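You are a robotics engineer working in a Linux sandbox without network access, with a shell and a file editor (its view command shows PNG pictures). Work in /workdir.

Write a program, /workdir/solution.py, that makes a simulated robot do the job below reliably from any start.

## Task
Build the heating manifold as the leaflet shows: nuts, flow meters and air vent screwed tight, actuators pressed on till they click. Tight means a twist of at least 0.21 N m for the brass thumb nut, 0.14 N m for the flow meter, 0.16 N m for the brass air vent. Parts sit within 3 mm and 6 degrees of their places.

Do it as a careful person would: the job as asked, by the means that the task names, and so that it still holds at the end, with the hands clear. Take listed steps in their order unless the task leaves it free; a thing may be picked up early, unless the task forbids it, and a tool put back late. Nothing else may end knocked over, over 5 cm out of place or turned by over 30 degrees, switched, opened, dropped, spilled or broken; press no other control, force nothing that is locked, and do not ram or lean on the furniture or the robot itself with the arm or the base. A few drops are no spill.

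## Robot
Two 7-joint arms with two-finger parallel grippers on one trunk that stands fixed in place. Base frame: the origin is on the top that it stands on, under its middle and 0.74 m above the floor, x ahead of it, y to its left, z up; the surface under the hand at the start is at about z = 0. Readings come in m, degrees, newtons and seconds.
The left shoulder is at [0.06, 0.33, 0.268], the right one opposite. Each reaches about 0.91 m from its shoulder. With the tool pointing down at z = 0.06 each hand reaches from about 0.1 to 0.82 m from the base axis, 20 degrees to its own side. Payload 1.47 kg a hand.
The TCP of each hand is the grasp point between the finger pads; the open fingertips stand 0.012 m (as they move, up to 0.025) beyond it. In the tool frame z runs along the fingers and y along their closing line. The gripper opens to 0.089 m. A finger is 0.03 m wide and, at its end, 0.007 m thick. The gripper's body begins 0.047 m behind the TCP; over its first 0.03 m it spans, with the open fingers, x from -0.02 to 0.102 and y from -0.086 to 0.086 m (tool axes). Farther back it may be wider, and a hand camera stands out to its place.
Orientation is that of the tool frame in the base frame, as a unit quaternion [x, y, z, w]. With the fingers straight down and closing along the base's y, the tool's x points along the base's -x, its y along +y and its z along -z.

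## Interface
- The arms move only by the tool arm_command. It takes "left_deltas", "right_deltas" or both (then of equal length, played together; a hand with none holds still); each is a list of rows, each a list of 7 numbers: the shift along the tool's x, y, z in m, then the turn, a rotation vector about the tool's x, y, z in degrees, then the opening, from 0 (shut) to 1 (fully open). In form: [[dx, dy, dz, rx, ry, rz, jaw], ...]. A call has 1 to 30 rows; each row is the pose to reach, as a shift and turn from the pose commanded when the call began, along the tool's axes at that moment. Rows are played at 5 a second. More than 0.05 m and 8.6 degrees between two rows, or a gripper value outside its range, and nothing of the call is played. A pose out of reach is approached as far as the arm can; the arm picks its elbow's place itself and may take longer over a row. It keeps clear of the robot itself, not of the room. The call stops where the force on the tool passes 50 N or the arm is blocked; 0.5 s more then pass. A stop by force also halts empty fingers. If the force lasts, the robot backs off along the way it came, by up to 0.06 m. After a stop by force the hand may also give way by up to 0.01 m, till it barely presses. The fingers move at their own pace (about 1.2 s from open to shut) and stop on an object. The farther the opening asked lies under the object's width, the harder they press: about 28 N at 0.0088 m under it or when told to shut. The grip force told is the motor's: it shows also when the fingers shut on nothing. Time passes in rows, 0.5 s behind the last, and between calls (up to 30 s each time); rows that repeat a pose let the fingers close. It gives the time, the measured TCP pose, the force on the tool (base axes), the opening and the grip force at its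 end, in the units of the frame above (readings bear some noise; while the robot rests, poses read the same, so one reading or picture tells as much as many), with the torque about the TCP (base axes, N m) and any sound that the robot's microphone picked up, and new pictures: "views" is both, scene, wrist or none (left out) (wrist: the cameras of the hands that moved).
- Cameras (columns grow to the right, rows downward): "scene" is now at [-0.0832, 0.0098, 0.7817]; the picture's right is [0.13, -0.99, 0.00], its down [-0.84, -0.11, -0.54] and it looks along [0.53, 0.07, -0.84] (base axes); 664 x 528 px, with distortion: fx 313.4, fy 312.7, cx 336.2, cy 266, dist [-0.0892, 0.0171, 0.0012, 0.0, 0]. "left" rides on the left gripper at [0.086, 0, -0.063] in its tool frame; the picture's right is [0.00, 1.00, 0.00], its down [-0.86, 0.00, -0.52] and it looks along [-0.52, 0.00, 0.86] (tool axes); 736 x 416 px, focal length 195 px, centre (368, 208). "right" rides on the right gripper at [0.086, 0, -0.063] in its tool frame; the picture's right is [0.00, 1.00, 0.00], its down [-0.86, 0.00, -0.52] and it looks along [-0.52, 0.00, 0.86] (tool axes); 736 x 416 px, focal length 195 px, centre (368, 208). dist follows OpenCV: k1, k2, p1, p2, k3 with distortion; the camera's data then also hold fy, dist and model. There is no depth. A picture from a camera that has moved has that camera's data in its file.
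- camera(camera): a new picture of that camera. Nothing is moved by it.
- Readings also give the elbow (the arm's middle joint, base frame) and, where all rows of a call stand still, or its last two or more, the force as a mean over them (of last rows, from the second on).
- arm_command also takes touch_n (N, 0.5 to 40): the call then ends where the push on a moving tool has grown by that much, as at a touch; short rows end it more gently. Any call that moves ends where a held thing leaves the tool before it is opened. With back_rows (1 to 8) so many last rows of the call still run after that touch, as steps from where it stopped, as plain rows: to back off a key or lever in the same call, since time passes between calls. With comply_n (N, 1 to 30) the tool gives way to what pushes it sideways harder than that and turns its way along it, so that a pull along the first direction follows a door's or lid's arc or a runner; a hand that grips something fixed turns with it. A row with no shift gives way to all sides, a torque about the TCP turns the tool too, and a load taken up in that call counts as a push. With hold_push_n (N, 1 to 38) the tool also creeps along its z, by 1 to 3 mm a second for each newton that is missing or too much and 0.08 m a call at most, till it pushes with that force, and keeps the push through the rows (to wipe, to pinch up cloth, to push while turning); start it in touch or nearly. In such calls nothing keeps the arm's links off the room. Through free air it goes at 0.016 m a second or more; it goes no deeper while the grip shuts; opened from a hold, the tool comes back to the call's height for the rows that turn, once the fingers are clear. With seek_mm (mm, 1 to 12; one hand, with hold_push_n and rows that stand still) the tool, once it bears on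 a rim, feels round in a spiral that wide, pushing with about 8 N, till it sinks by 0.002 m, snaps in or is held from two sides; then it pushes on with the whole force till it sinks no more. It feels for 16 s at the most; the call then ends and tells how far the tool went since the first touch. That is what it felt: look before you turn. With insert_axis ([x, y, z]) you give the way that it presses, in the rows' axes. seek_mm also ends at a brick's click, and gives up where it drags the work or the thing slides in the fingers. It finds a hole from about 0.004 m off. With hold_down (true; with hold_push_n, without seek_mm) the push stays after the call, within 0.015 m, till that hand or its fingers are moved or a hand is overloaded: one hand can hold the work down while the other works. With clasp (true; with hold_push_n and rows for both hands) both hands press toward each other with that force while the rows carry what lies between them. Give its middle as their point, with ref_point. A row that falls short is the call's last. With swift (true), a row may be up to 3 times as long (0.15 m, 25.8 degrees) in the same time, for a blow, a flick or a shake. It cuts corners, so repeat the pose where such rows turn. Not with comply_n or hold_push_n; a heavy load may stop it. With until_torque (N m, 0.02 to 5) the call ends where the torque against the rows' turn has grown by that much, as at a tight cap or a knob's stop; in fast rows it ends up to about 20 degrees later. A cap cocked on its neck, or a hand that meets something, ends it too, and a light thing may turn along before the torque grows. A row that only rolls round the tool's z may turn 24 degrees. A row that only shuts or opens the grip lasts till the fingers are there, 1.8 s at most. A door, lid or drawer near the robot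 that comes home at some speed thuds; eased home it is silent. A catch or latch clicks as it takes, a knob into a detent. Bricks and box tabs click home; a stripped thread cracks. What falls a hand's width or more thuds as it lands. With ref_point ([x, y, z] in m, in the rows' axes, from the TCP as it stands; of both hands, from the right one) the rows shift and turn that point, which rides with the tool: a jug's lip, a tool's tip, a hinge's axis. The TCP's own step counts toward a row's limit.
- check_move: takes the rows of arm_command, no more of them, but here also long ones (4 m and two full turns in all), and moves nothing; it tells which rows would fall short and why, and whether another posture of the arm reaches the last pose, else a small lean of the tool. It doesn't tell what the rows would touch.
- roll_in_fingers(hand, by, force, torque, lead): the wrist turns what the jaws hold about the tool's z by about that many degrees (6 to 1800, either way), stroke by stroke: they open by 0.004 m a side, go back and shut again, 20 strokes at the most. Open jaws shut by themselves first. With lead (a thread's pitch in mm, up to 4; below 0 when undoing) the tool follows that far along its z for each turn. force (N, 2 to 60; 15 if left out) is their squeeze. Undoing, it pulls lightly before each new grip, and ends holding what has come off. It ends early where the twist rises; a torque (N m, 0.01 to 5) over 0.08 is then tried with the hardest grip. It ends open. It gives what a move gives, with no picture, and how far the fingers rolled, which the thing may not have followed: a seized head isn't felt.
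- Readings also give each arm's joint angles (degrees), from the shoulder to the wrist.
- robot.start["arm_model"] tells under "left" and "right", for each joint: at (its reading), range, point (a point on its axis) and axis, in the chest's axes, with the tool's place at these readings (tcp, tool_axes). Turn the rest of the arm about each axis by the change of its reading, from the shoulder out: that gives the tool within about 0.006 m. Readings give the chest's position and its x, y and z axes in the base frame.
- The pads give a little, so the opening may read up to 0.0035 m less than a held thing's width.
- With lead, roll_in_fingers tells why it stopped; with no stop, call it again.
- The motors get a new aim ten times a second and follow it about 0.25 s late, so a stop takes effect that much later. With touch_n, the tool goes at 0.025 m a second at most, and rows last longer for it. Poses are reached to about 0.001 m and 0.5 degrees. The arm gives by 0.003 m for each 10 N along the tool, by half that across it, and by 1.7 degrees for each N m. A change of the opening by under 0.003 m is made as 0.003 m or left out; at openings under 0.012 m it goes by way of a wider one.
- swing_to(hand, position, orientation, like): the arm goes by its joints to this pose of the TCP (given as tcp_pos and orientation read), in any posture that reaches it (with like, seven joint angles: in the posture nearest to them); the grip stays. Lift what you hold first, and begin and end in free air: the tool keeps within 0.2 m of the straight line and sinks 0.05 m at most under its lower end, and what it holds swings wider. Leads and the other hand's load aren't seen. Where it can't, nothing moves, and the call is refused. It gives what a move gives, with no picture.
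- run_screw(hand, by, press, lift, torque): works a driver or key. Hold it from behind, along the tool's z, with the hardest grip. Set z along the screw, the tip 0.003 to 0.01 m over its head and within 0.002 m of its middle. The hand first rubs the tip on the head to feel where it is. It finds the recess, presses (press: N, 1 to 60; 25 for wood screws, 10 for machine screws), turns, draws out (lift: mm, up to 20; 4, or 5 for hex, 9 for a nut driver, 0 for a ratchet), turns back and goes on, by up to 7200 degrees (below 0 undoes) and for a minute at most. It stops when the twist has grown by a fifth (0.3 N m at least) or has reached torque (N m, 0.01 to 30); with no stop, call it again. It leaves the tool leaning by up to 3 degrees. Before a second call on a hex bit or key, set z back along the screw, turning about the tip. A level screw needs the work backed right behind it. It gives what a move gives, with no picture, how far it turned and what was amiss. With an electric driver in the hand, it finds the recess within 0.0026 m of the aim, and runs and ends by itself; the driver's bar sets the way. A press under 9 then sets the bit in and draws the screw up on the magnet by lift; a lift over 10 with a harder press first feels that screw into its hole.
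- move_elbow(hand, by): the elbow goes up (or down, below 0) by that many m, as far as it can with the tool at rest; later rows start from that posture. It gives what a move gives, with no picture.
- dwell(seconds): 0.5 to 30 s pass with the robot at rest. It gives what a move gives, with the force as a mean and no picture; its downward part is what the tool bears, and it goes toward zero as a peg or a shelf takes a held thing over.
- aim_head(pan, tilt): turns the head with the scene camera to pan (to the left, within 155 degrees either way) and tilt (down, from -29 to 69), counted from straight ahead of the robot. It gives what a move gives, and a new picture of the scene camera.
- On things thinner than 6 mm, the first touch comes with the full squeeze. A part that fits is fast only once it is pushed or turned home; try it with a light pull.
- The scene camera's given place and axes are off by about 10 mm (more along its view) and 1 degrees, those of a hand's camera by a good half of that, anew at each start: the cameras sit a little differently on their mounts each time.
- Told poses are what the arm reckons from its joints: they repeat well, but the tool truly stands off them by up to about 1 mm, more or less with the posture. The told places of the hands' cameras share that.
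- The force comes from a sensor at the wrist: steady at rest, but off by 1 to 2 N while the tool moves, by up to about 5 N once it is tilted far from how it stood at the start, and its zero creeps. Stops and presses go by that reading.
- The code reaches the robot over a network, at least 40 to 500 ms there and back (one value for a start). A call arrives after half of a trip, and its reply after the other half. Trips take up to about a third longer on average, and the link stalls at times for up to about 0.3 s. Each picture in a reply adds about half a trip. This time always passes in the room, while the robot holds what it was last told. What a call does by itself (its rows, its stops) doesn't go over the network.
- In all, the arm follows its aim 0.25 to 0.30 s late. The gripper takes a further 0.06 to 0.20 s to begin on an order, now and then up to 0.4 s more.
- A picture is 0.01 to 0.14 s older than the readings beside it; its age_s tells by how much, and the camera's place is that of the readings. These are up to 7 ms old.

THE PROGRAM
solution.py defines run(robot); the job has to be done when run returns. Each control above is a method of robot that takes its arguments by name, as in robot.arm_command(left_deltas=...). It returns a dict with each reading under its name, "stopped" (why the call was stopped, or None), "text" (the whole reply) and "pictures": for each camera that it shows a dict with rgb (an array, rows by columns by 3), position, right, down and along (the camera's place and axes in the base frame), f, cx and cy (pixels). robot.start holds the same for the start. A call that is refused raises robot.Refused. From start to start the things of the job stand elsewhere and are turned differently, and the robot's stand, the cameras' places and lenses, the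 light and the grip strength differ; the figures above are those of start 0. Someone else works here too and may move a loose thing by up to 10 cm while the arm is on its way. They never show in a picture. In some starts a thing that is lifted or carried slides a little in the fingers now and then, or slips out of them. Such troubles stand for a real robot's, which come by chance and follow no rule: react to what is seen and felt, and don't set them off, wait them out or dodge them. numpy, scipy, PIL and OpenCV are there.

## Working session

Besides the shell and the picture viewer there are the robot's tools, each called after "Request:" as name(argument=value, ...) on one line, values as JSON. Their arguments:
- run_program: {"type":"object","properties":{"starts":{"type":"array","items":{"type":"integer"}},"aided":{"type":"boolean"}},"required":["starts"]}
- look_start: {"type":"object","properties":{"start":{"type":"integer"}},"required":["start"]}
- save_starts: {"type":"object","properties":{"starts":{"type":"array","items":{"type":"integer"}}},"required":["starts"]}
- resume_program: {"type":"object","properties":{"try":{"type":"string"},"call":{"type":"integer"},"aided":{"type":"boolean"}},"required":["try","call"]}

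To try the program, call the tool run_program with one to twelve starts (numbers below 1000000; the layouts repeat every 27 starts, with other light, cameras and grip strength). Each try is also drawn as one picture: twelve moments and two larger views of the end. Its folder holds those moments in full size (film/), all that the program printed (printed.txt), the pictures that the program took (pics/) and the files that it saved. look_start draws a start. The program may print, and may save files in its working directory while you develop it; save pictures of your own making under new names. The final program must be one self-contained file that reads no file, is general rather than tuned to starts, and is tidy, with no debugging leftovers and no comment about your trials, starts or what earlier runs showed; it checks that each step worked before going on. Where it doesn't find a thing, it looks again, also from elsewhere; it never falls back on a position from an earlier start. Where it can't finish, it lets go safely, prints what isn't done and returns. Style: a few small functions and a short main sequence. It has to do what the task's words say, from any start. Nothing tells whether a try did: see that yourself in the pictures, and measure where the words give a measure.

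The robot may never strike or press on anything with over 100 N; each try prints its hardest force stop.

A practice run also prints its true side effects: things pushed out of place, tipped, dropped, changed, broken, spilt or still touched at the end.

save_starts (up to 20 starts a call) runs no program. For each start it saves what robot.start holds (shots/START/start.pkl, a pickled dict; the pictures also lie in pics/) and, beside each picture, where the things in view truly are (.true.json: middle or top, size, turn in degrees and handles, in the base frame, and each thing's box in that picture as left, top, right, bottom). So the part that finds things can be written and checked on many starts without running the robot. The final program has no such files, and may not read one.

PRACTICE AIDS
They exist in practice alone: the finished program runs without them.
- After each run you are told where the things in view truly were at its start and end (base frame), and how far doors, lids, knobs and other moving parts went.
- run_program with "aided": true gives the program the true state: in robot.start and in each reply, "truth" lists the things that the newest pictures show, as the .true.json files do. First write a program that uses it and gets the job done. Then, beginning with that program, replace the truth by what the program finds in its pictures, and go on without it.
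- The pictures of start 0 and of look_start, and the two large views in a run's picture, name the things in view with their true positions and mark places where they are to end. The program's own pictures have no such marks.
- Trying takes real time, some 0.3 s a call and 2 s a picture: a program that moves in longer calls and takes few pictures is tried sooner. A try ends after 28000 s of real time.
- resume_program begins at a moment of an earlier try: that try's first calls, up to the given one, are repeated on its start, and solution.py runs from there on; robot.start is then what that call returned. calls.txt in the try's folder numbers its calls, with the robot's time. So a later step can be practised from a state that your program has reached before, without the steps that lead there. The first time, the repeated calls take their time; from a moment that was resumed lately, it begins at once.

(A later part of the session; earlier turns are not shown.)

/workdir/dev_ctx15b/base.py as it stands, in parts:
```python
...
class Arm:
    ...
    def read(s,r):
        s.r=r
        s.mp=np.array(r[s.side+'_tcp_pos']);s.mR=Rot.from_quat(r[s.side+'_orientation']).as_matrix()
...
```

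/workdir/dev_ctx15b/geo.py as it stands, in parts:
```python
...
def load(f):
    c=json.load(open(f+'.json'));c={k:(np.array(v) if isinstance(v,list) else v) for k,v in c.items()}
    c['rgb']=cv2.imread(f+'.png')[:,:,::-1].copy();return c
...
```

```bash
cd /workdir && cat tmp/flip1.py; cat tmp/dry.py
```

```text
exec(open('/workdir/dev/ev.py').read())
def one(k):
    st,b=layout(k);b.loose=[t for t in b.loose if t.kind not in(*BARS,'strap','nut')];arms=[Arm(Still(st),s,[]) for s in('left','right')];out=[]
    for s in LEAFLET[0]+LEAFLET[1]: b.mount(s)
    for seat in LEAFLET[2]:
        t=Thing('nut',b.place_of(seat,14)@Pose(R=spin(X,180)));line='L%d'%k
        for stage in range(4):
            b.loose.append(t);p=plan_pick(b,t,arms);b.loose.remove(t)
            if not p: line+=' no plan';break
            c,arm,g,_=p;tool=t.pose@g.pose
            if g.fits: line+=' fits';break
            arm.held,arm.width=t.at(g.pose.inv()),g.width;l=plan_laying_down(b,arm);arm.held=None
            line+=' | %s cost %.0f tilt %.0f cam-to-top %+.1f -> %.0f'%(arm.side[0],c,angle(tool.axis,-Z),g.pose.R[2,0],angle(l.pose.axis,Z));t=at_rest(l,b.ground)
        out.append(line)
    return '\n'.join(out)
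for r in pmap(one,[int(a) for a in sys.argv[1:]]): print(r,flush=True)
"""kinematic dry run of the whole job: paths, reach and collisions"""
exec(open('/workdir/dev/ev.py').read())
import traceback,types
LOG=[];CELL=[None];VERB='-v' in sys.argv
def stack(): return [f.name for f in traceback.extract_stack() if f.filename=='<string>' and f.name not in('ask','call','play','follow','<lambda>','persist','run','fill','<module>','pmap','travel','go','move')]
def log(*w):
    s=' '.join(map(str,w))
    if not LOG or LOG[-1][:40]!=s[:40]: LOG.append(s)
class Stub:
    class Refused(Exception): pass
    def __init__(s,start):
        s.start=start;s.t=0;s.k={d:Kinematics(start,d) for d in('left','right')};s.q={d:np.array(start[d+'_joint angles'],float) for d in s.k}
        s.pose={d:Pose(start[d+'_tcp_pos'],Rotation.from_quat(start[d+'_orientation']).as_matrix()) for d in s.k};s.w={d:FULL_OPEN for d in s.k};s.block={d:0 for d in s.k};s.heard='';s.n=0
    def reply(s,stopped=None,**k):
        r=dict(stopped=stopped,text='head pan'+' '*200,heard=s.heard,**k);s.heard='';s.n+=1;s.t+=.7
        for d in s.k: r.update({d+'_tcp_pos':s.pose[d].p,d+'_orientation':Rotation.from_matrix(s.pose[d].R).as_quat(),d+'_joint angles':s.q[d],d+'_ft_force':np.zeros(3),d+'_grip_width':s.w[d]})
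        return r
    def dwell(s,seconds): s.t+=seconds;return s.reply()
    def roll_in_fingers(s,hand,by,**k): s.t+=by*.04;s.w[hand]=s.w[hand]+0;return s.reply('torque',**{'fingers rolled':by/2})
    def move_elbow(s,hand,by): log('ELBOW',hand,s.q[hand].round());s.q[hand]=min(s.k[hand].postures(s.pose[hand]) or [s.q[hand]],key=lambda q:abs(q[6]-s.q[hand][6])+abs(q[2]));return s.reply()
    def swing_to(s,hand,position,orientation,like):
        log('SWING',hand,stack()[-2:],s.q[hand].round(),np.round(like));s.pose[hand]=Pose(position,Rotation.from_quat(orientation).as_matrix());s.q[hand]=np.array(like);return s.reply()
    def arm_command(s,left_deltas=None,right_deltas=None,**o):
        d='left' if left_deltas else 'right';p0=last=s.pose[d];names=stack()
        if 'hold_push_n' in o and 'seek_mm' not in o: s.heard='snap'
        for row in left_deltas or right_deltas:
            p=p0.nudged(np.r_[row[:3],np.radians(row[3:6])]);st=last.step_to(p);last=p;s.t+=.2
            if np.linalg.norm(st[:3])>.05 or np.degrees(np.linalg.norm(st[3:]))>8.6: log('ROW TOO LONG',names[-2:],st.round(3));raise s.Refused('long')
            global MARGINS,KEEP_OFF
            m,ko=MARGINS,KEEP_OFF;MARGINS=0*m+.5;KEEP_OFF=ko-np.array([0,0,0,1,1,1])*.012
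            q=s.k[d].solve(p,s.q[d]);ok=clear_of_robot(p);MARGINS,KEEP_OFF=m,ko
            if q is None or not ok: log('SHORT','ik' if q is None else 'keepoff',d,names[-2:],(p.p*1000).round(),'tilt %.0f'%angle(p.axis,-Z),s.q[d].round());continue
            if np.abs(q-s.q[d]).max()>50: log('JUMP',d,names[-2:],s.q[d].round(),q.round())
            s.q[d],s.pose[d]=q,p;want=row[6]*FULL_OPEN
            if want>s.block[d]: s.block[d]=0
            w=max(want,s.block[d]);s.w[d]=w if 'grip' in names else s.w[d]+np.clip(w-s.w[d],-.015,.015)
            if 'grip' not in names: s.collide(d,names)
        return s.reply()
    def collide(s,d,names):
        c=CELL[0]
        if not c or not c.bench: return
        arm=c.arms[d=='right'];o=c.other(arm);hand=hand_for(s.pose[d],round(s.w[d]/2,3)*2,0);movers=[hand]
        if arm.held and names[-1] not in('poke','feel','take','slide_on'): movers.append(arm.held.at(s.pose[d]@arm.held.pose))
        others=[t for t in c.bench.others() if t.kind!='robot' or True]+[hand_for(s.pose[o.side],round(s.w[o.side]/2,3)*2,0)]+([o.held.at(s.pose[o.side]@o.held.pose)] if o.held else [])
        for m in movers:
            if c.bench.headroom(m)<(0 if m is hand else -.003) and 'lay_down' not in names: log('GROUND',m.kind,names[-2:],round(c.bench.headroom(m)*1000,1))
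            for t in others:
                if np.linalg.norm(t.middle-m.middle)<t.shape.reach+m.shape.reach and not('touch' in names and t.kind in('actuator','strap') or 'click_on' in names and t.kind=='actuator'):
                    g=gap_between(m,t.corners)
                    if g<-.0015: log('HIT',m.kind,t.kind,names[-2:],d,round(g*1000,1),(s.pose[d].p*1000).round(),seen(t))
def note(*w):
    if w[0] in('TROUBLE','laid down','push','STUCK') or VERB and w[0] in('take',): log(*w,*([f.name for f in traceback.extract_tb(w[1].__traceback__)][2:] if w[0]=='TROUBLE' else []))
def restore(cell): CELL[0]=cell;return False
remaining=lambda s:s
Cell.check_hold=lambda *a:None
def tail(arm): return ''
Arm.look=lambda s:types.SimpleNamespace(tool=s.pose,told=Pose(),explain=lambda t:None)
likeness=lambda *a,**k:(np.ones(1),np.ones(1))
fit=settle=lambda t,*a,**k:t
Cell.refresh=Cell.track=lambda *a:None
_close,_feel=Cell.close_on,Arm.feel
def close_on(s,arm,thing,grasp):
    g=arm.grip
    def grip(o): arm.robot.block[arm.side]=grasp.width;g(o)
    arm.grip=grip
    try: _close(s,arm,thing,grasp)
    finally: del arm.grip
Cell.close_on=close_on
def feel(s,goal,force,step=.004):
    n=stack()[-1]
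    if n=='push' and force==10:
        t=min(CELL[0].bench.loose,key=lambda t:np.linalg.norm(t.middle-s.pose.p));t.pose=t.pose.shifted((goal.p-s.pose.p)*.75);t.pose=at_rest(t,CELL[0].bench.ground).pose
    return _feel(s,goal.shifted(Z*{'poke':.006+.008*(force==3),'lay_down':.008,'touch':.008}.get(n,0)),force,step)
Arm.feel=feel
_count=[0];_disc=feel_disc;_flips=[0]
def feel_disc(cell,arm,seat):
    _flips[0]+=1;arm.robot.block[arm.side]=.014 if _flips[0]==1 and '-f' in sys.argv else .028;_disc(cell,arm,seat)
def sighted(part,*a):
    _count[0]+=part.kind in BARS
    return part.moved(shift=part.pose.R[:,0]*.003*(part.kind in BARS and _count[0] in(1,3)))
def one(k):
    _count[0]=_flips[0]=0
    global rough_base,calibrate
    st,b=layout(k);LOG.clear();loose=b.loose;CELL[0]=None;t0=time.process_time()
    rough_base=lambda p:b.base;calibrate=lambda ps:(Pose(),b.origin,0.1)
    def search(s,*a): s.bench.loose=[t for t in loose]
    Cell.search=search
    r=Stub(st);import io
    with contextlib.redirect_stdout(io.StringIO()) as f:
        try: run(r)
        except Exception: log(traceback.format_exc()[-600:])
    return '\n  '.join(['L%d cpu %.0f sim %.0f calls %d %s'%(k,time.process_time()-t0,r.t,r.n,f.getvalue().strip()[:90])]+[l[:200] for l in [l for l in LOG if 'slide_along' not in l][:60 if VERB else 7]])
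for r in pmap(one,[int(a) for a in sys.argv[1:] if a[0]!='-'] or range(27)): print(r,flush=True)
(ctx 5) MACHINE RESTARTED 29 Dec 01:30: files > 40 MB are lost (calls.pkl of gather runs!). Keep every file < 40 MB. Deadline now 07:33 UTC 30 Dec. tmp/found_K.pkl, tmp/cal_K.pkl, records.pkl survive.
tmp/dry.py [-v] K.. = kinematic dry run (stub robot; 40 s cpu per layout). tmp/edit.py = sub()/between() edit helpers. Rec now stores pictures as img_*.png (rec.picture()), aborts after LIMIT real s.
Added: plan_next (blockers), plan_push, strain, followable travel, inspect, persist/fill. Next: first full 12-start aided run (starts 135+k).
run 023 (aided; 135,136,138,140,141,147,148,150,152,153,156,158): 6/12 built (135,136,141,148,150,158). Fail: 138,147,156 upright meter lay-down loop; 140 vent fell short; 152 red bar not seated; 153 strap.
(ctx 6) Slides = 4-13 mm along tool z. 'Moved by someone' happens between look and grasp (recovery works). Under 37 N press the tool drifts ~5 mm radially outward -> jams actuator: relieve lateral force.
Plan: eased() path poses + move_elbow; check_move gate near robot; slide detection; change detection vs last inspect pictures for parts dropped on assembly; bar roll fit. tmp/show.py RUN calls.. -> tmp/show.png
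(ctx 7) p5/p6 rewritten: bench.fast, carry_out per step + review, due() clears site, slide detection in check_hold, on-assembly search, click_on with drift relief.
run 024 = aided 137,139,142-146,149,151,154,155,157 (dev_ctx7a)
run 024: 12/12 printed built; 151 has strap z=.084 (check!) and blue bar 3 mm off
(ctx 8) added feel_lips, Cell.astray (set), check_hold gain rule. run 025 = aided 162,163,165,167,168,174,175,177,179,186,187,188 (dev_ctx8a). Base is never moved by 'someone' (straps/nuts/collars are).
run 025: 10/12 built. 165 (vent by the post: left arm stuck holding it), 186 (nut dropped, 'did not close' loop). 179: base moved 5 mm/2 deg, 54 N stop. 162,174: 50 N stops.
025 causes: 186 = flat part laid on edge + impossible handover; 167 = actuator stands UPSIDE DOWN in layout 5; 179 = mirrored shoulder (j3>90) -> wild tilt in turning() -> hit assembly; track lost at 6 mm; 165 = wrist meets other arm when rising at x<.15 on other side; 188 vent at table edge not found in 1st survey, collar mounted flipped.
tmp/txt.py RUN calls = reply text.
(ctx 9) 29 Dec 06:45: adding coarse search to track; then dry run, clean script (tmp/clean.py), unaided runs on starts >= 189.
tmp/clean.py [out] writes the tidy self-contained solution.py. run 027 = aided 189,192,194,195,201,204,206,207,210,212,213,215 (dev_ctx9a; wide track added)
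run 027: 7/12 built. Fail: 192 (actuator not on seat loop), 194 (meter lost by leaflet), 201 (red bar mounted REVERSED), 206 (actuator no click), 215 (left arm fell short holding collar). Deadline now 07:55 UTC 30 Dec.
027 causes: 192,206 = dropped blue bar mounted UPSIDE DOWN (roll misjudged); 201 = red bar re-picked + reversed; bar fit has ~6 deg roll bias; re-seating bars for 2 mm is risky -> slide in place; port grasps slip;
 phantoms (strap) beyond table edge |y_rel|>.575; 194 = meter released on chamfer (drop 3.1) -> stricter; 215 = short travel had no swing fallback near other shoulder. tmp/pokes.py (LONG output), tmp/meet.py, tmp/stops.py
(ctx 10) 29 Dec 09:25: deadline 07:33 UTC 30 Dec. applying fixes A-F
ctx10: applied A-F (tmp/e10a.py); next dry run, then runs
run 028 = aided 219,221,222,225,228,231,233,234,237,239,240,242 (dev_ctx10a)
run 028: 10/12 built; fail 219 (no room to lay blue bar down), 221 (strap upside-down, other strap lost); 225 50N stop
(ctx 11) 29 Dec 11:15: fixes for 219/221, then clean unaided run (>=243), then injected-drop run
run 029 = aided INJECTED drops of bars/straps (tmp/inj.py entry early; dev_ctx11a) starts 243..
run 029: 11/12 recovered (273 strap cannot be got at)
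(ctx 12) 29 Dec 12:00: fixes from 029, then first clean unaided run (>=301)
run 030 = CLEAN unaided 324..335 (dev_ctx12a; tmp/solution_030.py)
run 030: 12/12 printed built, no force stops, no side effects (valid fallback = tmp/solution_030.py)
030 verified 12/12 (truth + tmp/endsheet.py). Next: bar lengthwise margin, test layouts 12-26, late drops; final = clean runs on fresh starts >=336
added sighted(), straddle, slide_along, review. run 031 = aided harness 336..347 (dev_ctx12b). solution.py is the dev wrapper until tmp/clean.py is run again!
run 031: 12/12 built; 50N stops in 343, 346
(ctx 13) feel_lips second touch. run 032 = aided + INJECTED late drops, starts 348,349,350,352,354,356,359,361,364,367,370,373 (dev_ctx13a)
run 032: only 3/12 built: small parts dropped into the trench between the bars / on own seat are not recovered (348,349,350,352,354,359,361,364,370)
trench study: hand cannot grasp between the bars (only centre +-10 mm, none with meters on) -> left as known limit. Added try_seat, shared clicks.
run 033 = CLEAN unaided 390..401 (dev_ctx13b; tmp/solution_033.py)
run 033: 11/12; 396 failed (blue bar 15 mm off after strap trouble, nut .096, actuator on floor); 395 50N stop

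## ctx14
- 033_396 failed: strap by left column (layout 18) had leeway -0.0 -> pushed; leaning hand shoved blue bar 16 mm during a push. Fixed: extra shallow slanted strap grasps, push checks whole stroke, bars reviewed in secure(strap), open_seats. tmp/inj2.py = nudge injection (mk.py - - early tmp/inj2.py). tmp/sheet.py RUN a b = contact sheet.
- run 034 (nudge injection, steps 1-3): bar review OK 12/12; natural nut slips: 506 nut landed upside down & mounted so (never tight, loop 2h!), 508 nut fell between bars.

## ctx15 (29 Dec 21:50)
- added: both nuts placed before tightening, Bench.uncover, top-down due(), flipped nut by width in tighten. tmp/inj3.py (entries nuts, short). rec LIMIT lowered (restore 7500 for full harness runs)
```

```bash
cd /workdir && tail -n 150 runs/037_start402/calls.txt | awk '{printf "%s:%s:%s  ", $1,$2,$4} END {print ""}'; echo; awk '{print $4}' runs/037_start402/calls.txt | sort | uniq -c; ls runs/037_start402/pics | wc -l;  ls runs/037_start402/pics | tail -30; cat dev/ev.py; cat dev/harness.py; cat tmp/mk.py
```

```text
527:1774.6:arm_command  528:1778.7:arm_command  529:1780.7:dwell  530:1782.2:dwell  531:1783.3:arm_command  532:1785.0:arm_command  533:1787.7:arm_command  534:1791.4:arm_command  535:1794.0:arm_command  536:1798.1:arm_command  537:1802.3:arm_command  538:1804.3:dwell  539:1805.7:dwell  540:1807.0:arm_command  541:1808.6:arm_command  542:1811.4:arm_command  543:1815.0:arm_command  544:1817.5:arm_command  545:1821.7:arm_command  546:1825.8:arm_command  547:1827.7:dwell  548:1829.1:dwell  549:1830.3:arm_command  550:1831.9:arm_command  551:1838.5:arm_command  552:1840.2:arm_command  553:1840.7:camera  554:1848.0:arm_command  555:1851.2:arm_command  556:1852.8:arm_command  557:1853.2:camera  558:1857.1:arm_command  559:1857.7:camera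  560:1861.2:arm_command  561:1861.6:camera  562:1864.4:arm_command  563:1864.9:camera  564:1868.0:arm_command  565:1868.5:camera  566:1875.0:arm_command  567:1877.1:arm_command  568:1883.7:arm_command  569:1885.3:arm_command  570:1885.8:camera  571:1893.0:arm_command  572:1896.4:arm_command  573:1898.0:arm_command  574:1898.5:camera  575:1902.4:arm_command  576:1902.8:camera  577:1906.3:arm_command  578:1906.8:camera  579:1909.6:arm_command  580:1910.0:camera  581:1913.1:arm_command  582:1913.6:camera  583:1940.4:arm_command  584:1942.4:arm_command  585:1948.3:arm_command  586:1950.7:arm_command  587:1952.3:move_elbow  588:1956.3:arm_command  589:1958.8:arm_command  590:1962.9:arm_command  591:1967.0:arm_command  592:1969.0:dwell  593:1970.4:dwell  594:1971.6:arm_command  595:1973.2:arm_command  596:1976.1:arm_command  597:1980.0:arm_command  598:1982.5:arm_command  599:1986.6:arm_command  600:1990.6:arm_command  601:1992.6:dwell  602:1994.1:dwell  603:1995.3:arm_command  604:1996.9:arm_command  605:1999.6:arm_command  606:2003.4:arm_command  607:2006.0:arm_command  608:2010.1:arm_command  609:2014.1:arm_command  610:2016.2:dwell  611:2017.7:dwell  612:2018.8:arm_command  613:2020.4:arm_command  614:2023.2:arm_command  615:2027.0:arm_command  616:2029.5:arm_command  617:2033.6:arm_command  618:2037.8:arm_command  619:2039.8:dwell  620:2041.3:dwell  621:2042.5:arm_command  622:2044.0:arm_command  623:2050.7:arm_command  624:2052.5:arm_command  625:2052.9:camera  626:2060.1:arm_command  627:2063.8:arm_command  628:2065.6:arm_command  629:2066.1:camera  630:2069.4:arm_command  631:2069.8:camera  632:2072.7:arm_command  633:2073.2:camera  634:2076.3:arm_command  635:2076.8:camera  636:2083.1:arm_command  637:2085.1:arm_command  638:2091.8:arm_command  639:2093.5:arm_command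  640:2094.0:camera  641:2101.3:arm_command  642:2104.8:arm_command  643:2106.6:arm_command  644:2107.0:camera  645:2111.3:arm_command  646:2111.8:camera  647:2115.3:arm_command  648:2116.8:arm_command  649:2117.2:camera  650:2120.1:arm_command  651:2120.5:camera  652:2123.6:arm_command  653:2124.1:camera  654:2146.4:arm_command  655:2148.4:arm_command  656:2154.0:arm_command  657:2157.4:arm_command  658:2159.7:move_elbow  659:2163.5:arm_command  660:2166.0:arm_command  661:2170.1:arm_command  662:2174.2:arm_command  663:2176.2:dwell  664:2177.7:dwell  665:2178.9:arm_command  666:2180.5:arm_command  667:2183.9:arm_command  668:2185.1:arm_command  669:2189.3:arm_command  670:2193.4:arm_command  671:2195.3:dwell  672:2196.8:dwell  673:2198.1:arm_command  674:2199.7:arm_command  675:2204.7:arm_command  676:2206.7:arm_command  

    481 arm_command
    144 camera
     34 dwell
      5 move_elbow
     12 roll_in_fingers
294
655_right.json
655_right.png
657_right.json
657_right.png
659_right.json
659_right.png
661_right.json
661_right.png
718_left.json
718_left.png
722_left.json
722_left.png
724_left.json
724_left.png
726_left.json
726_left.png
728_left.json
728_left.png
733_right.json
733_right.png
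737_right.json
737_right.png
739_right.json
739_right.png
742_right.json
742_right.png
744_right.json
744_right.png
746_right.json
746_right.png
"""offline evaluation helpers; exec'd on top of the built source"""
import sys,time,pickle,os;sys.path.insert(0,'/workdir/dev')
import build,ds,view
exec(build.source())
def seen(t): return '%s(%d,%d,%d|%d)'%(t.kind,*np.round(t.middle*1000),round(angle(t.pose.axis,Z)))
def record(*a): pass
def checkpoint(*a): pass
def setup(k,recal=False):
    d=ds.get(k);f='/workdir/tmp/cal_%d.pkl'%k
    if recal or not os.path.exists(f):
        out={}
        for side,a in(('left',0),('right',4)):
            m,b,miss=calibrate([Picture(p,FULL_OPEN,Pose()) for p in d['pics'][a:a+4]]);out[side]=(m.p,m.R,b.p,b.R,miss)
        pickle.dump(out,open(f,'wb'))
    c=pickle.load(open(f,'rb'));d['cal']=c
    d['pic']=lambda i:Picture(d['pics'][i],FULL_OPEN,Pose(*c[d['pics'][i]['side']][:2]))
    b0,b1=Pose(*c['left'][2:4]),Pose(*c['right'][2:4]);d['bench']=Bench(b0.nudged(b0.step_to(b1)/2))
    d['nsurvey']=20 if k!=5 else 20
    if d['looks']:
        d['nsurvey']=min(20,len(d['pics']))
    return d
def fake_cell(bench):
    c=Cell.__new__(Cell);c.bench=bench;c.arms=[];c.astray=set();return c
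def match(t,truth):
    us=[u for u in truth if u['kind']==t.kind]
    u=min(us,key=lambda u:np.linalg.norm(u['centre']-t.middle)) if us else None
    if u is None or np.linalg.norm(u['centre']-t.middle)>0.03: return None
    return u
def errors(t,u):
    e=(t.middle-u['centre'])*1000;dt=angle(t.pose.axis,Z)-u['tilt'];dy=0
    if t.kind not in ROUND:
        dy=(np.degrees(np.arctan2(t.pose.R[1,0],t.pose.R[0,0]))-u['yaw']+180)%360-180
        if t.kind=='strap': dy=dy%180-90
    return e,dt,dy
def save_things(f,ts): pickle.dump([(t.kind,t.pose.p,t.pose.R) for t in ts],open(f,'wb'))
def load_things(f): return [Thing(k,Pose(p,R)) for k,p,R in pickle.load(open(f,'rb'))]
def pmap(fn,items):
    import multiprocessing as mp
    cv2.setNumThreads(1)
    with mp.get_context('fork').Pool(2) as pool:
        for r in pool.imap(fn,items): yield r
def layout(k):
    """start readings and the bench with the loose parts as the survey found them"""
    c=pickle.load(open('/workdir/tmp/cal_%d.pkl'%k,'rb'));b0,b1=Pose(*c['left'][2:4]),Pose(*c['right'][2:4]);b=Bench(b0.nudged(b0.step_to(b1)/2))
    b.loose=load_things('/workdir/tmp/found_%d.pkl'%k);st=pickle.load(open('/workdir/shots/%d/start.pkl'%k,'rb'));st.pop('pictures')
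    return st,b
class Still:
    Refused=KeyError
    def __init__(s,start): s.start=start
    def dwell(s,**k): return dict(s.start,stopped=None)
def draw_map(b,centre,half=0.15,extra=(),f='/workdir/tmp/a.png',S=3000):
    im=np.full((int(2*half*S),)*2+(3,),235,np.uint8)
    col=dict(steel=(150,150,150),brass=(40,160,200),red=(0,0,220),blue=(220,60,0),black=(20,20,20),white=(255,255,255),grey=(120,120,120),clear=(90,140,140),wood=(90,150,190),plate=(170,160,150))
    g=np.stack(np.meshgrid(np.arange(im.shape[0]),np.arange(im.shape[1]),indexing='ij'),-1)
    P=np.concatenate([centre[:2]+half-g/S,g[...,:1]*0],-1);im[b.ground(P)>.005]=(170,200,170)
    pts=[(p,col[l]) for t in [*b.others(),*extra] for p,l in zip(t.pose(t.shape.points),t.shape.looks) if p[2]<.12]
    for p,c in sorted(pts,key=lambda x:x[0][2]):
        v,u=((centre[:2]+half-p[:2])*S).astype(int);cv2.circle(im,(int(u),int(v)),5,c,-1)
    cv2.imwrite(f,im);return im
import harness,rec,glob,types
KINDS={v:k for k,v in harness.NAMES.items()}
def records(run,labels):
    """yields (record, cell, pictures newest last, truth) for the records of a run"""
    path='/workdir/runs/'+run;cs=rec.calls(path);f=open(path+'/records.pkl','rb')
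    while True:
        try: r=pickle.load(f)
        except EOFError: return
        if r['label'] not in labels: continue
        c=Cell.__new__(Cell);c.arms=[types.SimpleNamespace(side=s) for s in('left','right')];harness.load(globals(),c,r)
        idx=[i for i in range(max(1,r['index']-6),r['index']+1) if cs[i][0]=='camera'][-(1 if r['label']=='hold' else 2):];pics=[];truth=[]
        for i in idx:
            d=rec.picture(path,cs[i][2]);a=c.arms[d['side']=='right']
            w=next(x[2][d['side']+'_grip_width'] for x in cs[i::-1] if d['side']+'_grip_width' in x[2])
            pics.append(Picture(d,w,a.mount));truth+=[dict(t,kind=KINDS.get(t['name'],t['name'])) for t in cs[i][2].get('truth',[])]
        k,p,R=r['thing'];yield r,c,Thing(k,Pose(p,R)),pics,truth
RUNS=lambda pat:[os.path.basename(p) for p in sorted(glob.glob('/workdir/runs/'+pat))]
"""development wrapper: runs the built source with call logging and notes"""
import sys,time,traceback,pickle,numpy as np
sys.path.insert(0,'/workdir/dev')
from rec import Rec
import build
NAMES={'red bar':'red flow bar','blue bar':'blue return bar','strap':'clamp strap','collar':'red lock collar','nut':'brass thumb nut','meter':'flow meter','vent':'brass air vent','actuator':'white actuator'}
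def launch(robot,entry='run',extra='',resume=None):
    src=build.source()+extra;open('src.py','w').write(src)
    g={'__name__':'sol'};exec(compile(src,'src.py','exec'),g)
    robot=Rec(robot);f=open('notes.txt','w');rf=open('records.pkl','wb')
    def fmt(w):
        if isinstance(w,(np.ndarray,tuple)):
            try: a=np.ravel(w).astype(float);return str(np.round(a,2 if np.abs(a).max()<2 else 1).tolist()).replace(' ','')
            except Exception: pass
        return '%.3g'%w if isinstance(w,float) else str(w).replace('\n',' | ')
    def note(*words): f.write('[%d %.0fs] '%(robot.n,robot.time)+' '.join(map(fmt,words))+'\n');f.flush()
    def seen(t):
        tilt=g['angle'](t.pose.axis,g['Z']);out='%s(%d,%d,%d|%d)'%(t.kind,*np.round(t.middle*1000),round(tilt))
        ts=[u for u in robot.truth if u['name']==NAMES.get(t.kind,t.kind) and np.linalg.norm(u['centre']-t.middle)<0.03]
        if ts:
            u=min(ts,key=lambda u:np.linalg.norm(u['centre']-t.middle));mid=(t.corners.min(0)+t.corners.max(0))/2 if False else t.middle
            out+='{%.1f,%.1f,%.1f|%d}'%(*((u['centre']-mid)*1000),round(u['tilt']-tilt))
        return out
    P=lambda q:(q.p,q.R);T=lambda ts:[(t.kind,*P(t.pose)) for t in ts]
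    def snapshot(cell):
        b=cell.bench
        return dict(n=robot.n,model=robot.start['arm_model'],chest=robot.start['chest position'],origin=P(b.origin),base=P(b.base.pose),loose=T(b.loose),
            mounted={tuple(s):T([t])[0] for s,t in b.mounted.items()},busy=cell.arms.index(cell.busy),dropped=set(cell.astray),done=[tuple(s) for s in b.fast],rolled={tuple(s):r for s,r in cell.rolled.items()},
            arms=[dict(mount=P(a.mount),opening=a.opening,width=a.width,held=a.held and (a.held.kind,*P(a.held.pose),a.held_width,dict(vars(a.grasp),pose=P(a.grasp.pose)))) for a in cell.arms])
    cur=[0];DONE=[[]];CELL=[None]
    def record(label,thing,arm):
        pickle.dump(dict(snapshot(CELL[0]),label=label,thing=T([thing])[0],side=arm.side,index=robot.index),rf);rf.flush()
    def checkpoint(cell,k):
        if isinstance(k,int): note('=== step',len(cell.bench.fast))
        pickle.dump(snapshot(cell),open('state_%d.pkl'%robot.n,'wb'))
    st=pickle.load(open('/workdir/runs/%s/state_%s.pkl'%resume,'rb')) if resume else None
    if st: robot.start=dict(robot.start,arm_model=st['model']);robot.start['chest position']=st['chest'];robot.n=st['n']
    def remaining(steps): return [s for s in steps if not set(s)<=CELL[0].bench.fast]
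    def restore(cell):
        CELL[0]=cell
        if not st: return False
        load(g,cell,st)
        return True
    g.update(remaining=remaining,checkpoint=checkpoint,restore=restore,note=note,seen=seen,record=record,ROBOT=robot)
    try: g[entry](robot)
    except Exception:
        note('EXC',traceback.format_exc());print(traceback.format_exc()[-200:])
    note('end real %.0f cpu %.0f'%(time.time()-robot.t0,time.process_time()))
def load(g,cell,st):
    Pose,Thing=g['Pose'],g['Thing'];b=cell.bench=g['Bench'](Pose(*st['origin']));b.base.pose=Pose(*st['base'])
    b.loose=[Thing(k,Pose(p,R)) for k,p,R in st['loose']];b.mounted={g['Seat'](*s):Thing(k,Pose(p,R)) for s,(k,p,R) in st['mounted'].items()}
    for a,d in zip(cell.arms,st['arms']):
        a.mount=Pose(*d['mount']);a.opening=d['opening'];h=d['held'];a.held,a.held_width,a.grasp=(Thing(h[0],Pose(h[1],h[2])),h[3],g['Grasp'].__new__(g['Grasp'])) if h else (None,0,None)
        if h: vars(a.grasp).update(h[4],pose=Pose(*h[4]['pose']))
    if cell.arms: cell.busy=cell.arms[st['busy']]
    cell.astray=st['dropped'] if isinstance(st['dropped'],set) else set(g['PARTS']) if st['dropped'] else set();b.fast={g['Seat'](*s) for s in st['done']};cell.rolled=g['collections'].Counter({g['Seat'](*s):r for s,r in st.get('rolled',{}).items()})
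    for t in b.mounted.values(): t.mounted=True
"""mk.py [run step] [entry extra-file]: writes the dev wrapper solution.py"""
import sys
a=sys.argv[1:]
res=',resume=(%r,%r)'%(a[0],a[1]) if a and a[0]!='-' else ''
ex=',%r,open(%r).read()'%(a[2],'/workdir/'+a[3]) if len(a)>2 else ''
open('/workdir/solution.py','w').write("import sys;sys.path.insert(0,'/workdir/dev')\nimport harness\ndef run(robot): harness.launch(robot%s%s)\n"%(ex,res))
```

```bash
cd /workdir && python3 - <<'E'
import json,glob,os
import numpy as np
fs=sorted(glob.glob('runs/037_start402/pics/*.json'))
print(open(fs[-1]).read()[:600])
for f in fs[-62:]:
    d=json.load(open(f));p=np.array(d['position']);a=np.array(d['along']);r=np.array(d['right']);dn=np.array(d['down'])
    z=-0.52*dn+0.86*a; x=-0.86*dn-0.52*a
    tcp=p-0.086*x+0.063*z
    print(os.path.basename(f),(tcp*1000).round(),'z',z.round(2),'x',x.round(2))
E
awk '$1>=380 && $1<=530 {printf "%s:%s:%s  ", $1,$2,substr($4,1,4)} END {print ""}' runs/037_start402/calls.txt
```

```text
{"position": [0.4501, -0.2698, 0.2704], "right": [-1.0, 0.0024, -0.0013], "down": [0.0018, 0.945, 0.327], "along": [0.002, 0.327, -0.945], "f": 194.6, "cx": 368.0, "cy": 208.0, "age_s": 0.031}
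346_left.json [358.  89. 199.] z [-0.01  0.   -1.01] x [-0.5  -0.87  0.  ]
362_left.json [385.  10. 179.] z [ 0.    0.   -1.01] x [-0.26 -0.97 -0.01]
364_left.json [359. -87. 180.] z [ 0.   -0.   -1.01] x [-0.27 -0.97  0.  ]
366_left.json [384.   9. 200.] z [ 0.  0. -1.] x [-0.26 -0.97 -0.  ]
368_left.json [359. -87. 200.] z [ 0.  0. -1.] x [-0.26 -0.97 -0.  ]
386_right.json [ 295. -269.  120.] z [-0.  0. -1.] x [ 0.94 -0.36 -0.  ]
388_right.json [ 388. -306.  120.] z [ 0.    0.   -1.01] x [ 0.94 -0.36  0.  ]
394_right.json [ 356. -294.  108.] z [-0.   -0.   -1.01] x [ 0.94 -0.35 -0.  ]
400_right.json [270. -22. 140.] z [ 0.    0.75 -0.66] x [-0.    0.66  0.75]
401_left.json [270.  52. 184.] z [ 0.   -0.75 -0.67] x [1. 0. 0.]
411_left.json [270.  21. 156.] z [-0.   -0.73 -0.69] x [ 1.01 -0.01  0.  ]
415_left.json [404.  51. 151.] z [ 0.  0. -1.] x [ 1.   -0.12  0.  ]
423_left.json [304.  51. 216.] z [-0.    0.   -1.01] x [ 1.  0. -0.]
425_left.json [404.  50. 216.] z [-0.    0.   -1.01] x [ 1. -0. -0.]
437_right.json [ 348. -235.  119.] z [-0.    0.01 -1.  ] x [0.97 0.26 0.  ]
439_right.json [ 445. -208.  124.] z [ 0.  0. -1.] x [0.97 0.26 0.  ]
445_right.json [ 414. -217.  107.] z [ 0.  0. -1.] x [0.97 0.26 0.  ]
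451_right.json [271. -22. 140.] z [-0.    0.75 -0.66] x [-0.    0.66  0.75]
452_left.json [270.  52. 182.] z [ 0.01 -0.75 -0.67] x [1.   0.01 0.  ]
462_left.json [271.  23. 154.] z [-0.   -0.77 -0.65] x [ 1.01 -0.   -0.  ]
466_left.json [404.   1. 150.] z [ 0.   -0.   -1.01] x [ 1.   -0.06  0.  ]
474_left.json [305.   0. 216.] z [-0.   -0.   -1.01] x [ 1.01  0.   -0.  ]
477_left.json [405.   1. 217.] z [ 0. -0. -1.] x [1. 0. 0.]
486_left.json [154.  15. 107.] z [ 0.    0.   -1.01] x [-0.07 -1.   -0.  ]
490_left.json [146. -84. 106.] z [ 0.  0. -1.] x [-0.08 -1.   -0.  ]
502_left.json [146.  38. 127.] z [-0. -0. -1.] x [-0. -1.  0.]
505_left.json [146. -62. 127.] z [ 0.    0.   -1.01] x [ 0.   -1.01 -0.  ]
544_left.json [242.  90. 190.] z [-0.21  0.   -0.98] x [-0.98  0.    0.21]
548_left.json [270. 199. 190.] z [ 0.    0.21 -0.98] x [-0.    0.98  0.21]
550_left.json [221. 449. 190.] z [-0.15  0.15 -0.98] x [-0.7   0.69  0.21]
553_left.json [331. 369. 190.] z [-0.    0.21 -0.98] x [0.   0.98 0.21]
555_left.json [501. 379. 189.] z [ 0.    0.21 -0.98] x [-0.    0.98  0.21]
557_left.json [471. 179. 190.] z [ 0.    0.21 -0.98] x [-0.    0.98  0.21]
563_right.json [242. -90. 191.] z [-0.21  0.   -0.98] x [-0.98 -0.    0.21]
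567_right.json [ 270. -199.  191.] z [ 0.01 -0.21 -0.98] x [ 0.   -0.98  0.21]
569_right.json [ 220. -449.  191.] z [-0.15 -0.15 -0.98] x [-0.7  -0.69  0.21]
572_right.json [ 330. -369.  190.] z [ 0.   -0.2  -0.98] x [ 0.   -0.98  0.2 ]
574_right.json [ 500. -379.  191.] z [-0.   -0.21 -0.98] x [ 0.   -0.98  0.21]
576_right.json [ 470. -179.  190.] z [ 0.   -0.21 -0.98] x [-0.   -0.98  0.21]
631_left.json [262. 111. 190.] z [-0.21  0.   -0.98] x [-0.98 -0.    0.21]
636_left.json [290. 219. 190.] z [ 0.    0.21 -0.98] x [-0.    0.98  0.21]
638_left.json [240. 470. 190.] z [-0.15  0.15 -0.98] x [-0.7   0.69  0.21]
640_left.json [350. 389. 190.] z [-0.    0.21 -0.98] x [-0.    0.98  0.21]
642_left.json [521. 398. 190.] z [ 0.    0.21 -0.98] x [-0.    0.98  0.21]
644_left.json [490. 199. 190.] z [ 0.    0.21 -0.98] x [-0.    0.98  0.21]
649_right.json [261. -71. 190.] z [-0.21  0.   -0.98] x [-0.98 -0.    0.21]
653_right.json [ 290. -179.  191.] z [-0.   -0.2  -0.98] x [-0.   -0.98  0.2 ]
655_right.json [ 241. -430.  191.] z [-0.15 -0.15 -0.98] x [-0.69 -0.7   0.21]
657_right.json [ 350. -348.  191.] z [ 0.   -0.21 -0.98] x [-0.   -0.98  0.21]
659_right.json [ 521. -358.  191.] z [ 0.   -0.21 -0.98] x [-0.   -0.98  0.21]
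661_right.json [ 490. -159.  191.] z [ 0.   -0.21 -0.98] x [-0.   -0.98  0.21]
718_left.json [222.  70. 190.] z [-0.21 -0.   -0.98] x [-0.98  0.    0.21]
722_left.json [251. 179. 190.] z [-0.    0.21 -0.98] x [-0.    0.98  0.21]
724_left.json [310. 349. 189.] z [-0.    0.2  -0.98] x [-0.    0.98  0.2 ]
726_left.json [480. 358. 189.] z [-0.    0.21 -0.98] x [-0.    0.98  0.21]
728_left.json [450. 159. 190.] z [ 0.    0.21 -0.98] x [0.   0.98 0.21]
733_right.json [ 223. -110.  190.] z [-0.21  0.   -0.98] x [-0.98  0.    0.21]
737_right.json [ 250. -219.  191.] z [ 0.   -0.21 -0.98] x [ 0.   -0.98  0.21]
739_right.json [ 201. -470.  190.] z [-0.15 -0.14 -0.98] x [-0.69 -0.7   0.21]
742_right.json [ 311. -389.  190.] z [-0.   -0.21 -0.98] x [-0.   -0.98  0.21]
744_right.json [ 480. -399.  191.] z [ 0.01 -0.21 -0.98] x [ 0.01 -0.98  0.21]
746_right.json [ 450. -199.  190.] z [ 0.   -0.21 -0.98] x [-0.   -0.98  0.21]
380:1325.8:arm_  381:1331.6:arm_  382:1333.6:arm_  383:1337.5:arm_  384:1338.9:arm_  385:1339.3:came  386:1342.2:arm_  387:1342.7:came  388:1346.4:arm_  389:1350.4:arm_  390:1352.2:arm_  391:1354.0:arm_  392:1356.0:arm_  393:1356.4:came  394:1361.7:arm_  395:1363.6:arm_  396:1368.0:arm_  397:1370.0:arm_  398:1371.6:arm_  399:1372.0:came  400:1372.8:came  401:1374.5:dwel  402:1376.0:arm_  403:1379.4:arm_  404:1381.2:arm_  405:1382.8:arm_  406:1384.9:arm_  407:1390.1:arm_  408:1392.1:arm_  409:1392.6:came  410:1394.1:arm_  411:1397.9:arm_  412:1399.8:arm_  413:1400.2:came  414:1402.7:arm_  415:1404.5:arm_  416:1406.1:arm_  417:1408.1:arm_  418:1409.8:arm_  419:1411.6:arm_  420:1413.6:arm_  421:1414.1:came  422:1415.8:move  423:1418.4:arm_  424:1418.8:came  425:1422.5:arm_  426:1426.4:arm_  427:1497.3:roll  428:1509.5:roll  429:1511.2:arm_  430:1513.0:arm_  431:1517.5:arm_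  432:1518.0:came  433:1520.2:move  434:1522.4:arm_  435:1524.2:arm_  436:1524.6:came  437:1527.8:arm_  438:1531.9:arm_  439:1533.7:arm_  440:1535.5:arm_  441:1537.2:arm_  442:1538.6:dwel  443:1540.0:dwel  444:1541.6:arm_  445:1543.0:arm_  446:1544.9:arm_  447:1546.7:arm_  448:1547.2:came  449:1549.2:arm_  450:1551.1:arm_  451:1551.6:came  452:1559.0:arm_  453:1560.9:arm_  454:1565.0:arm_  455:1569.2:arm_  456:1571.1:dwel  457:1572.6:dwel  458:1573.8:arm_  459:1575.4:arm_  460:1578.2:arm_  461:1582.0:arm_  462:1583.5:arm_  463:1587.5:arm_  464:1591.8:arm_  465:1593.7:dwel  466:1595.1:dwel  467:1596.4:arm_  468:1598.2:arm_  469:1600.7:arm_  470:1604.5:arm_  471:1605.7:arm_  472:1609.8:arm_  473:1613.8:arm_  474:1615.7:dwel  475:1617.1:dwel  476:1618.4:arm_  477:1620.0:arm_  478:1626.6:arm_  479:1628.4:arm_  480:1629.0:came  481:1636.3:arm_  482:1639.9:arm_  483:1641.5:arm_  484:1641.9:came  485:1645.8:arm_  486:1646.2:came  487:1649.6:arm_  488:1651.0:arm_  489:1651.4:came  490:1654.4:arm_  491:1654.9:came  492:1658.1:arm_  493:1658.6:came  494:1665.2:arm_  495:1667.1:arm_  496:1673.8:arm_  497:1675.7:arm_  498:1676.2:came  499:1683.6:arm_  500:1687.2:arm_  501:1688.8:arm_  502:1689.3:came  503:1693.2:arm_  504:1693.7:came  505:1697.0:arm_  506:1698.5:arm_  507:1698.9:came  508:1701.9:arm_  509:1702.3:came  510:1705.5:arm_  511:1705.9:came  512:1731.0:arm_  513:1733.0:arm_  514:1738.6:arm_  515:1741.2:arm_  516:1744.8:arm_  517:1747.3:arm_  518:1751.4:arm_  519:1755.4:arm_  520:1757.4:dwel  521:1758.8:dwel  522:1760.0:arm_  523:1761.6:arm_  524:1764.4:arm_  525:1768.0:arm_  526:1770.6:arm_  527:1774.6:arm_  528:1778.7:arm_  529:1780.7:dwel  530:1782.2:dwel  
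```

```bash
cd /workdir && python3 - <<'E'
import cv2,numpy as np
ims=[cv2.imread('runs/037_start402/pics/%s.png'%n) for n in('486_left','490_left','502_left','505_left','544_left','563_right')]
cv2.imwrite('tmp/a.png',np.vstack([np.hstack(ims[i:i+2]) for i in(0,2,4)]))
E
```

```text
(no output)
```

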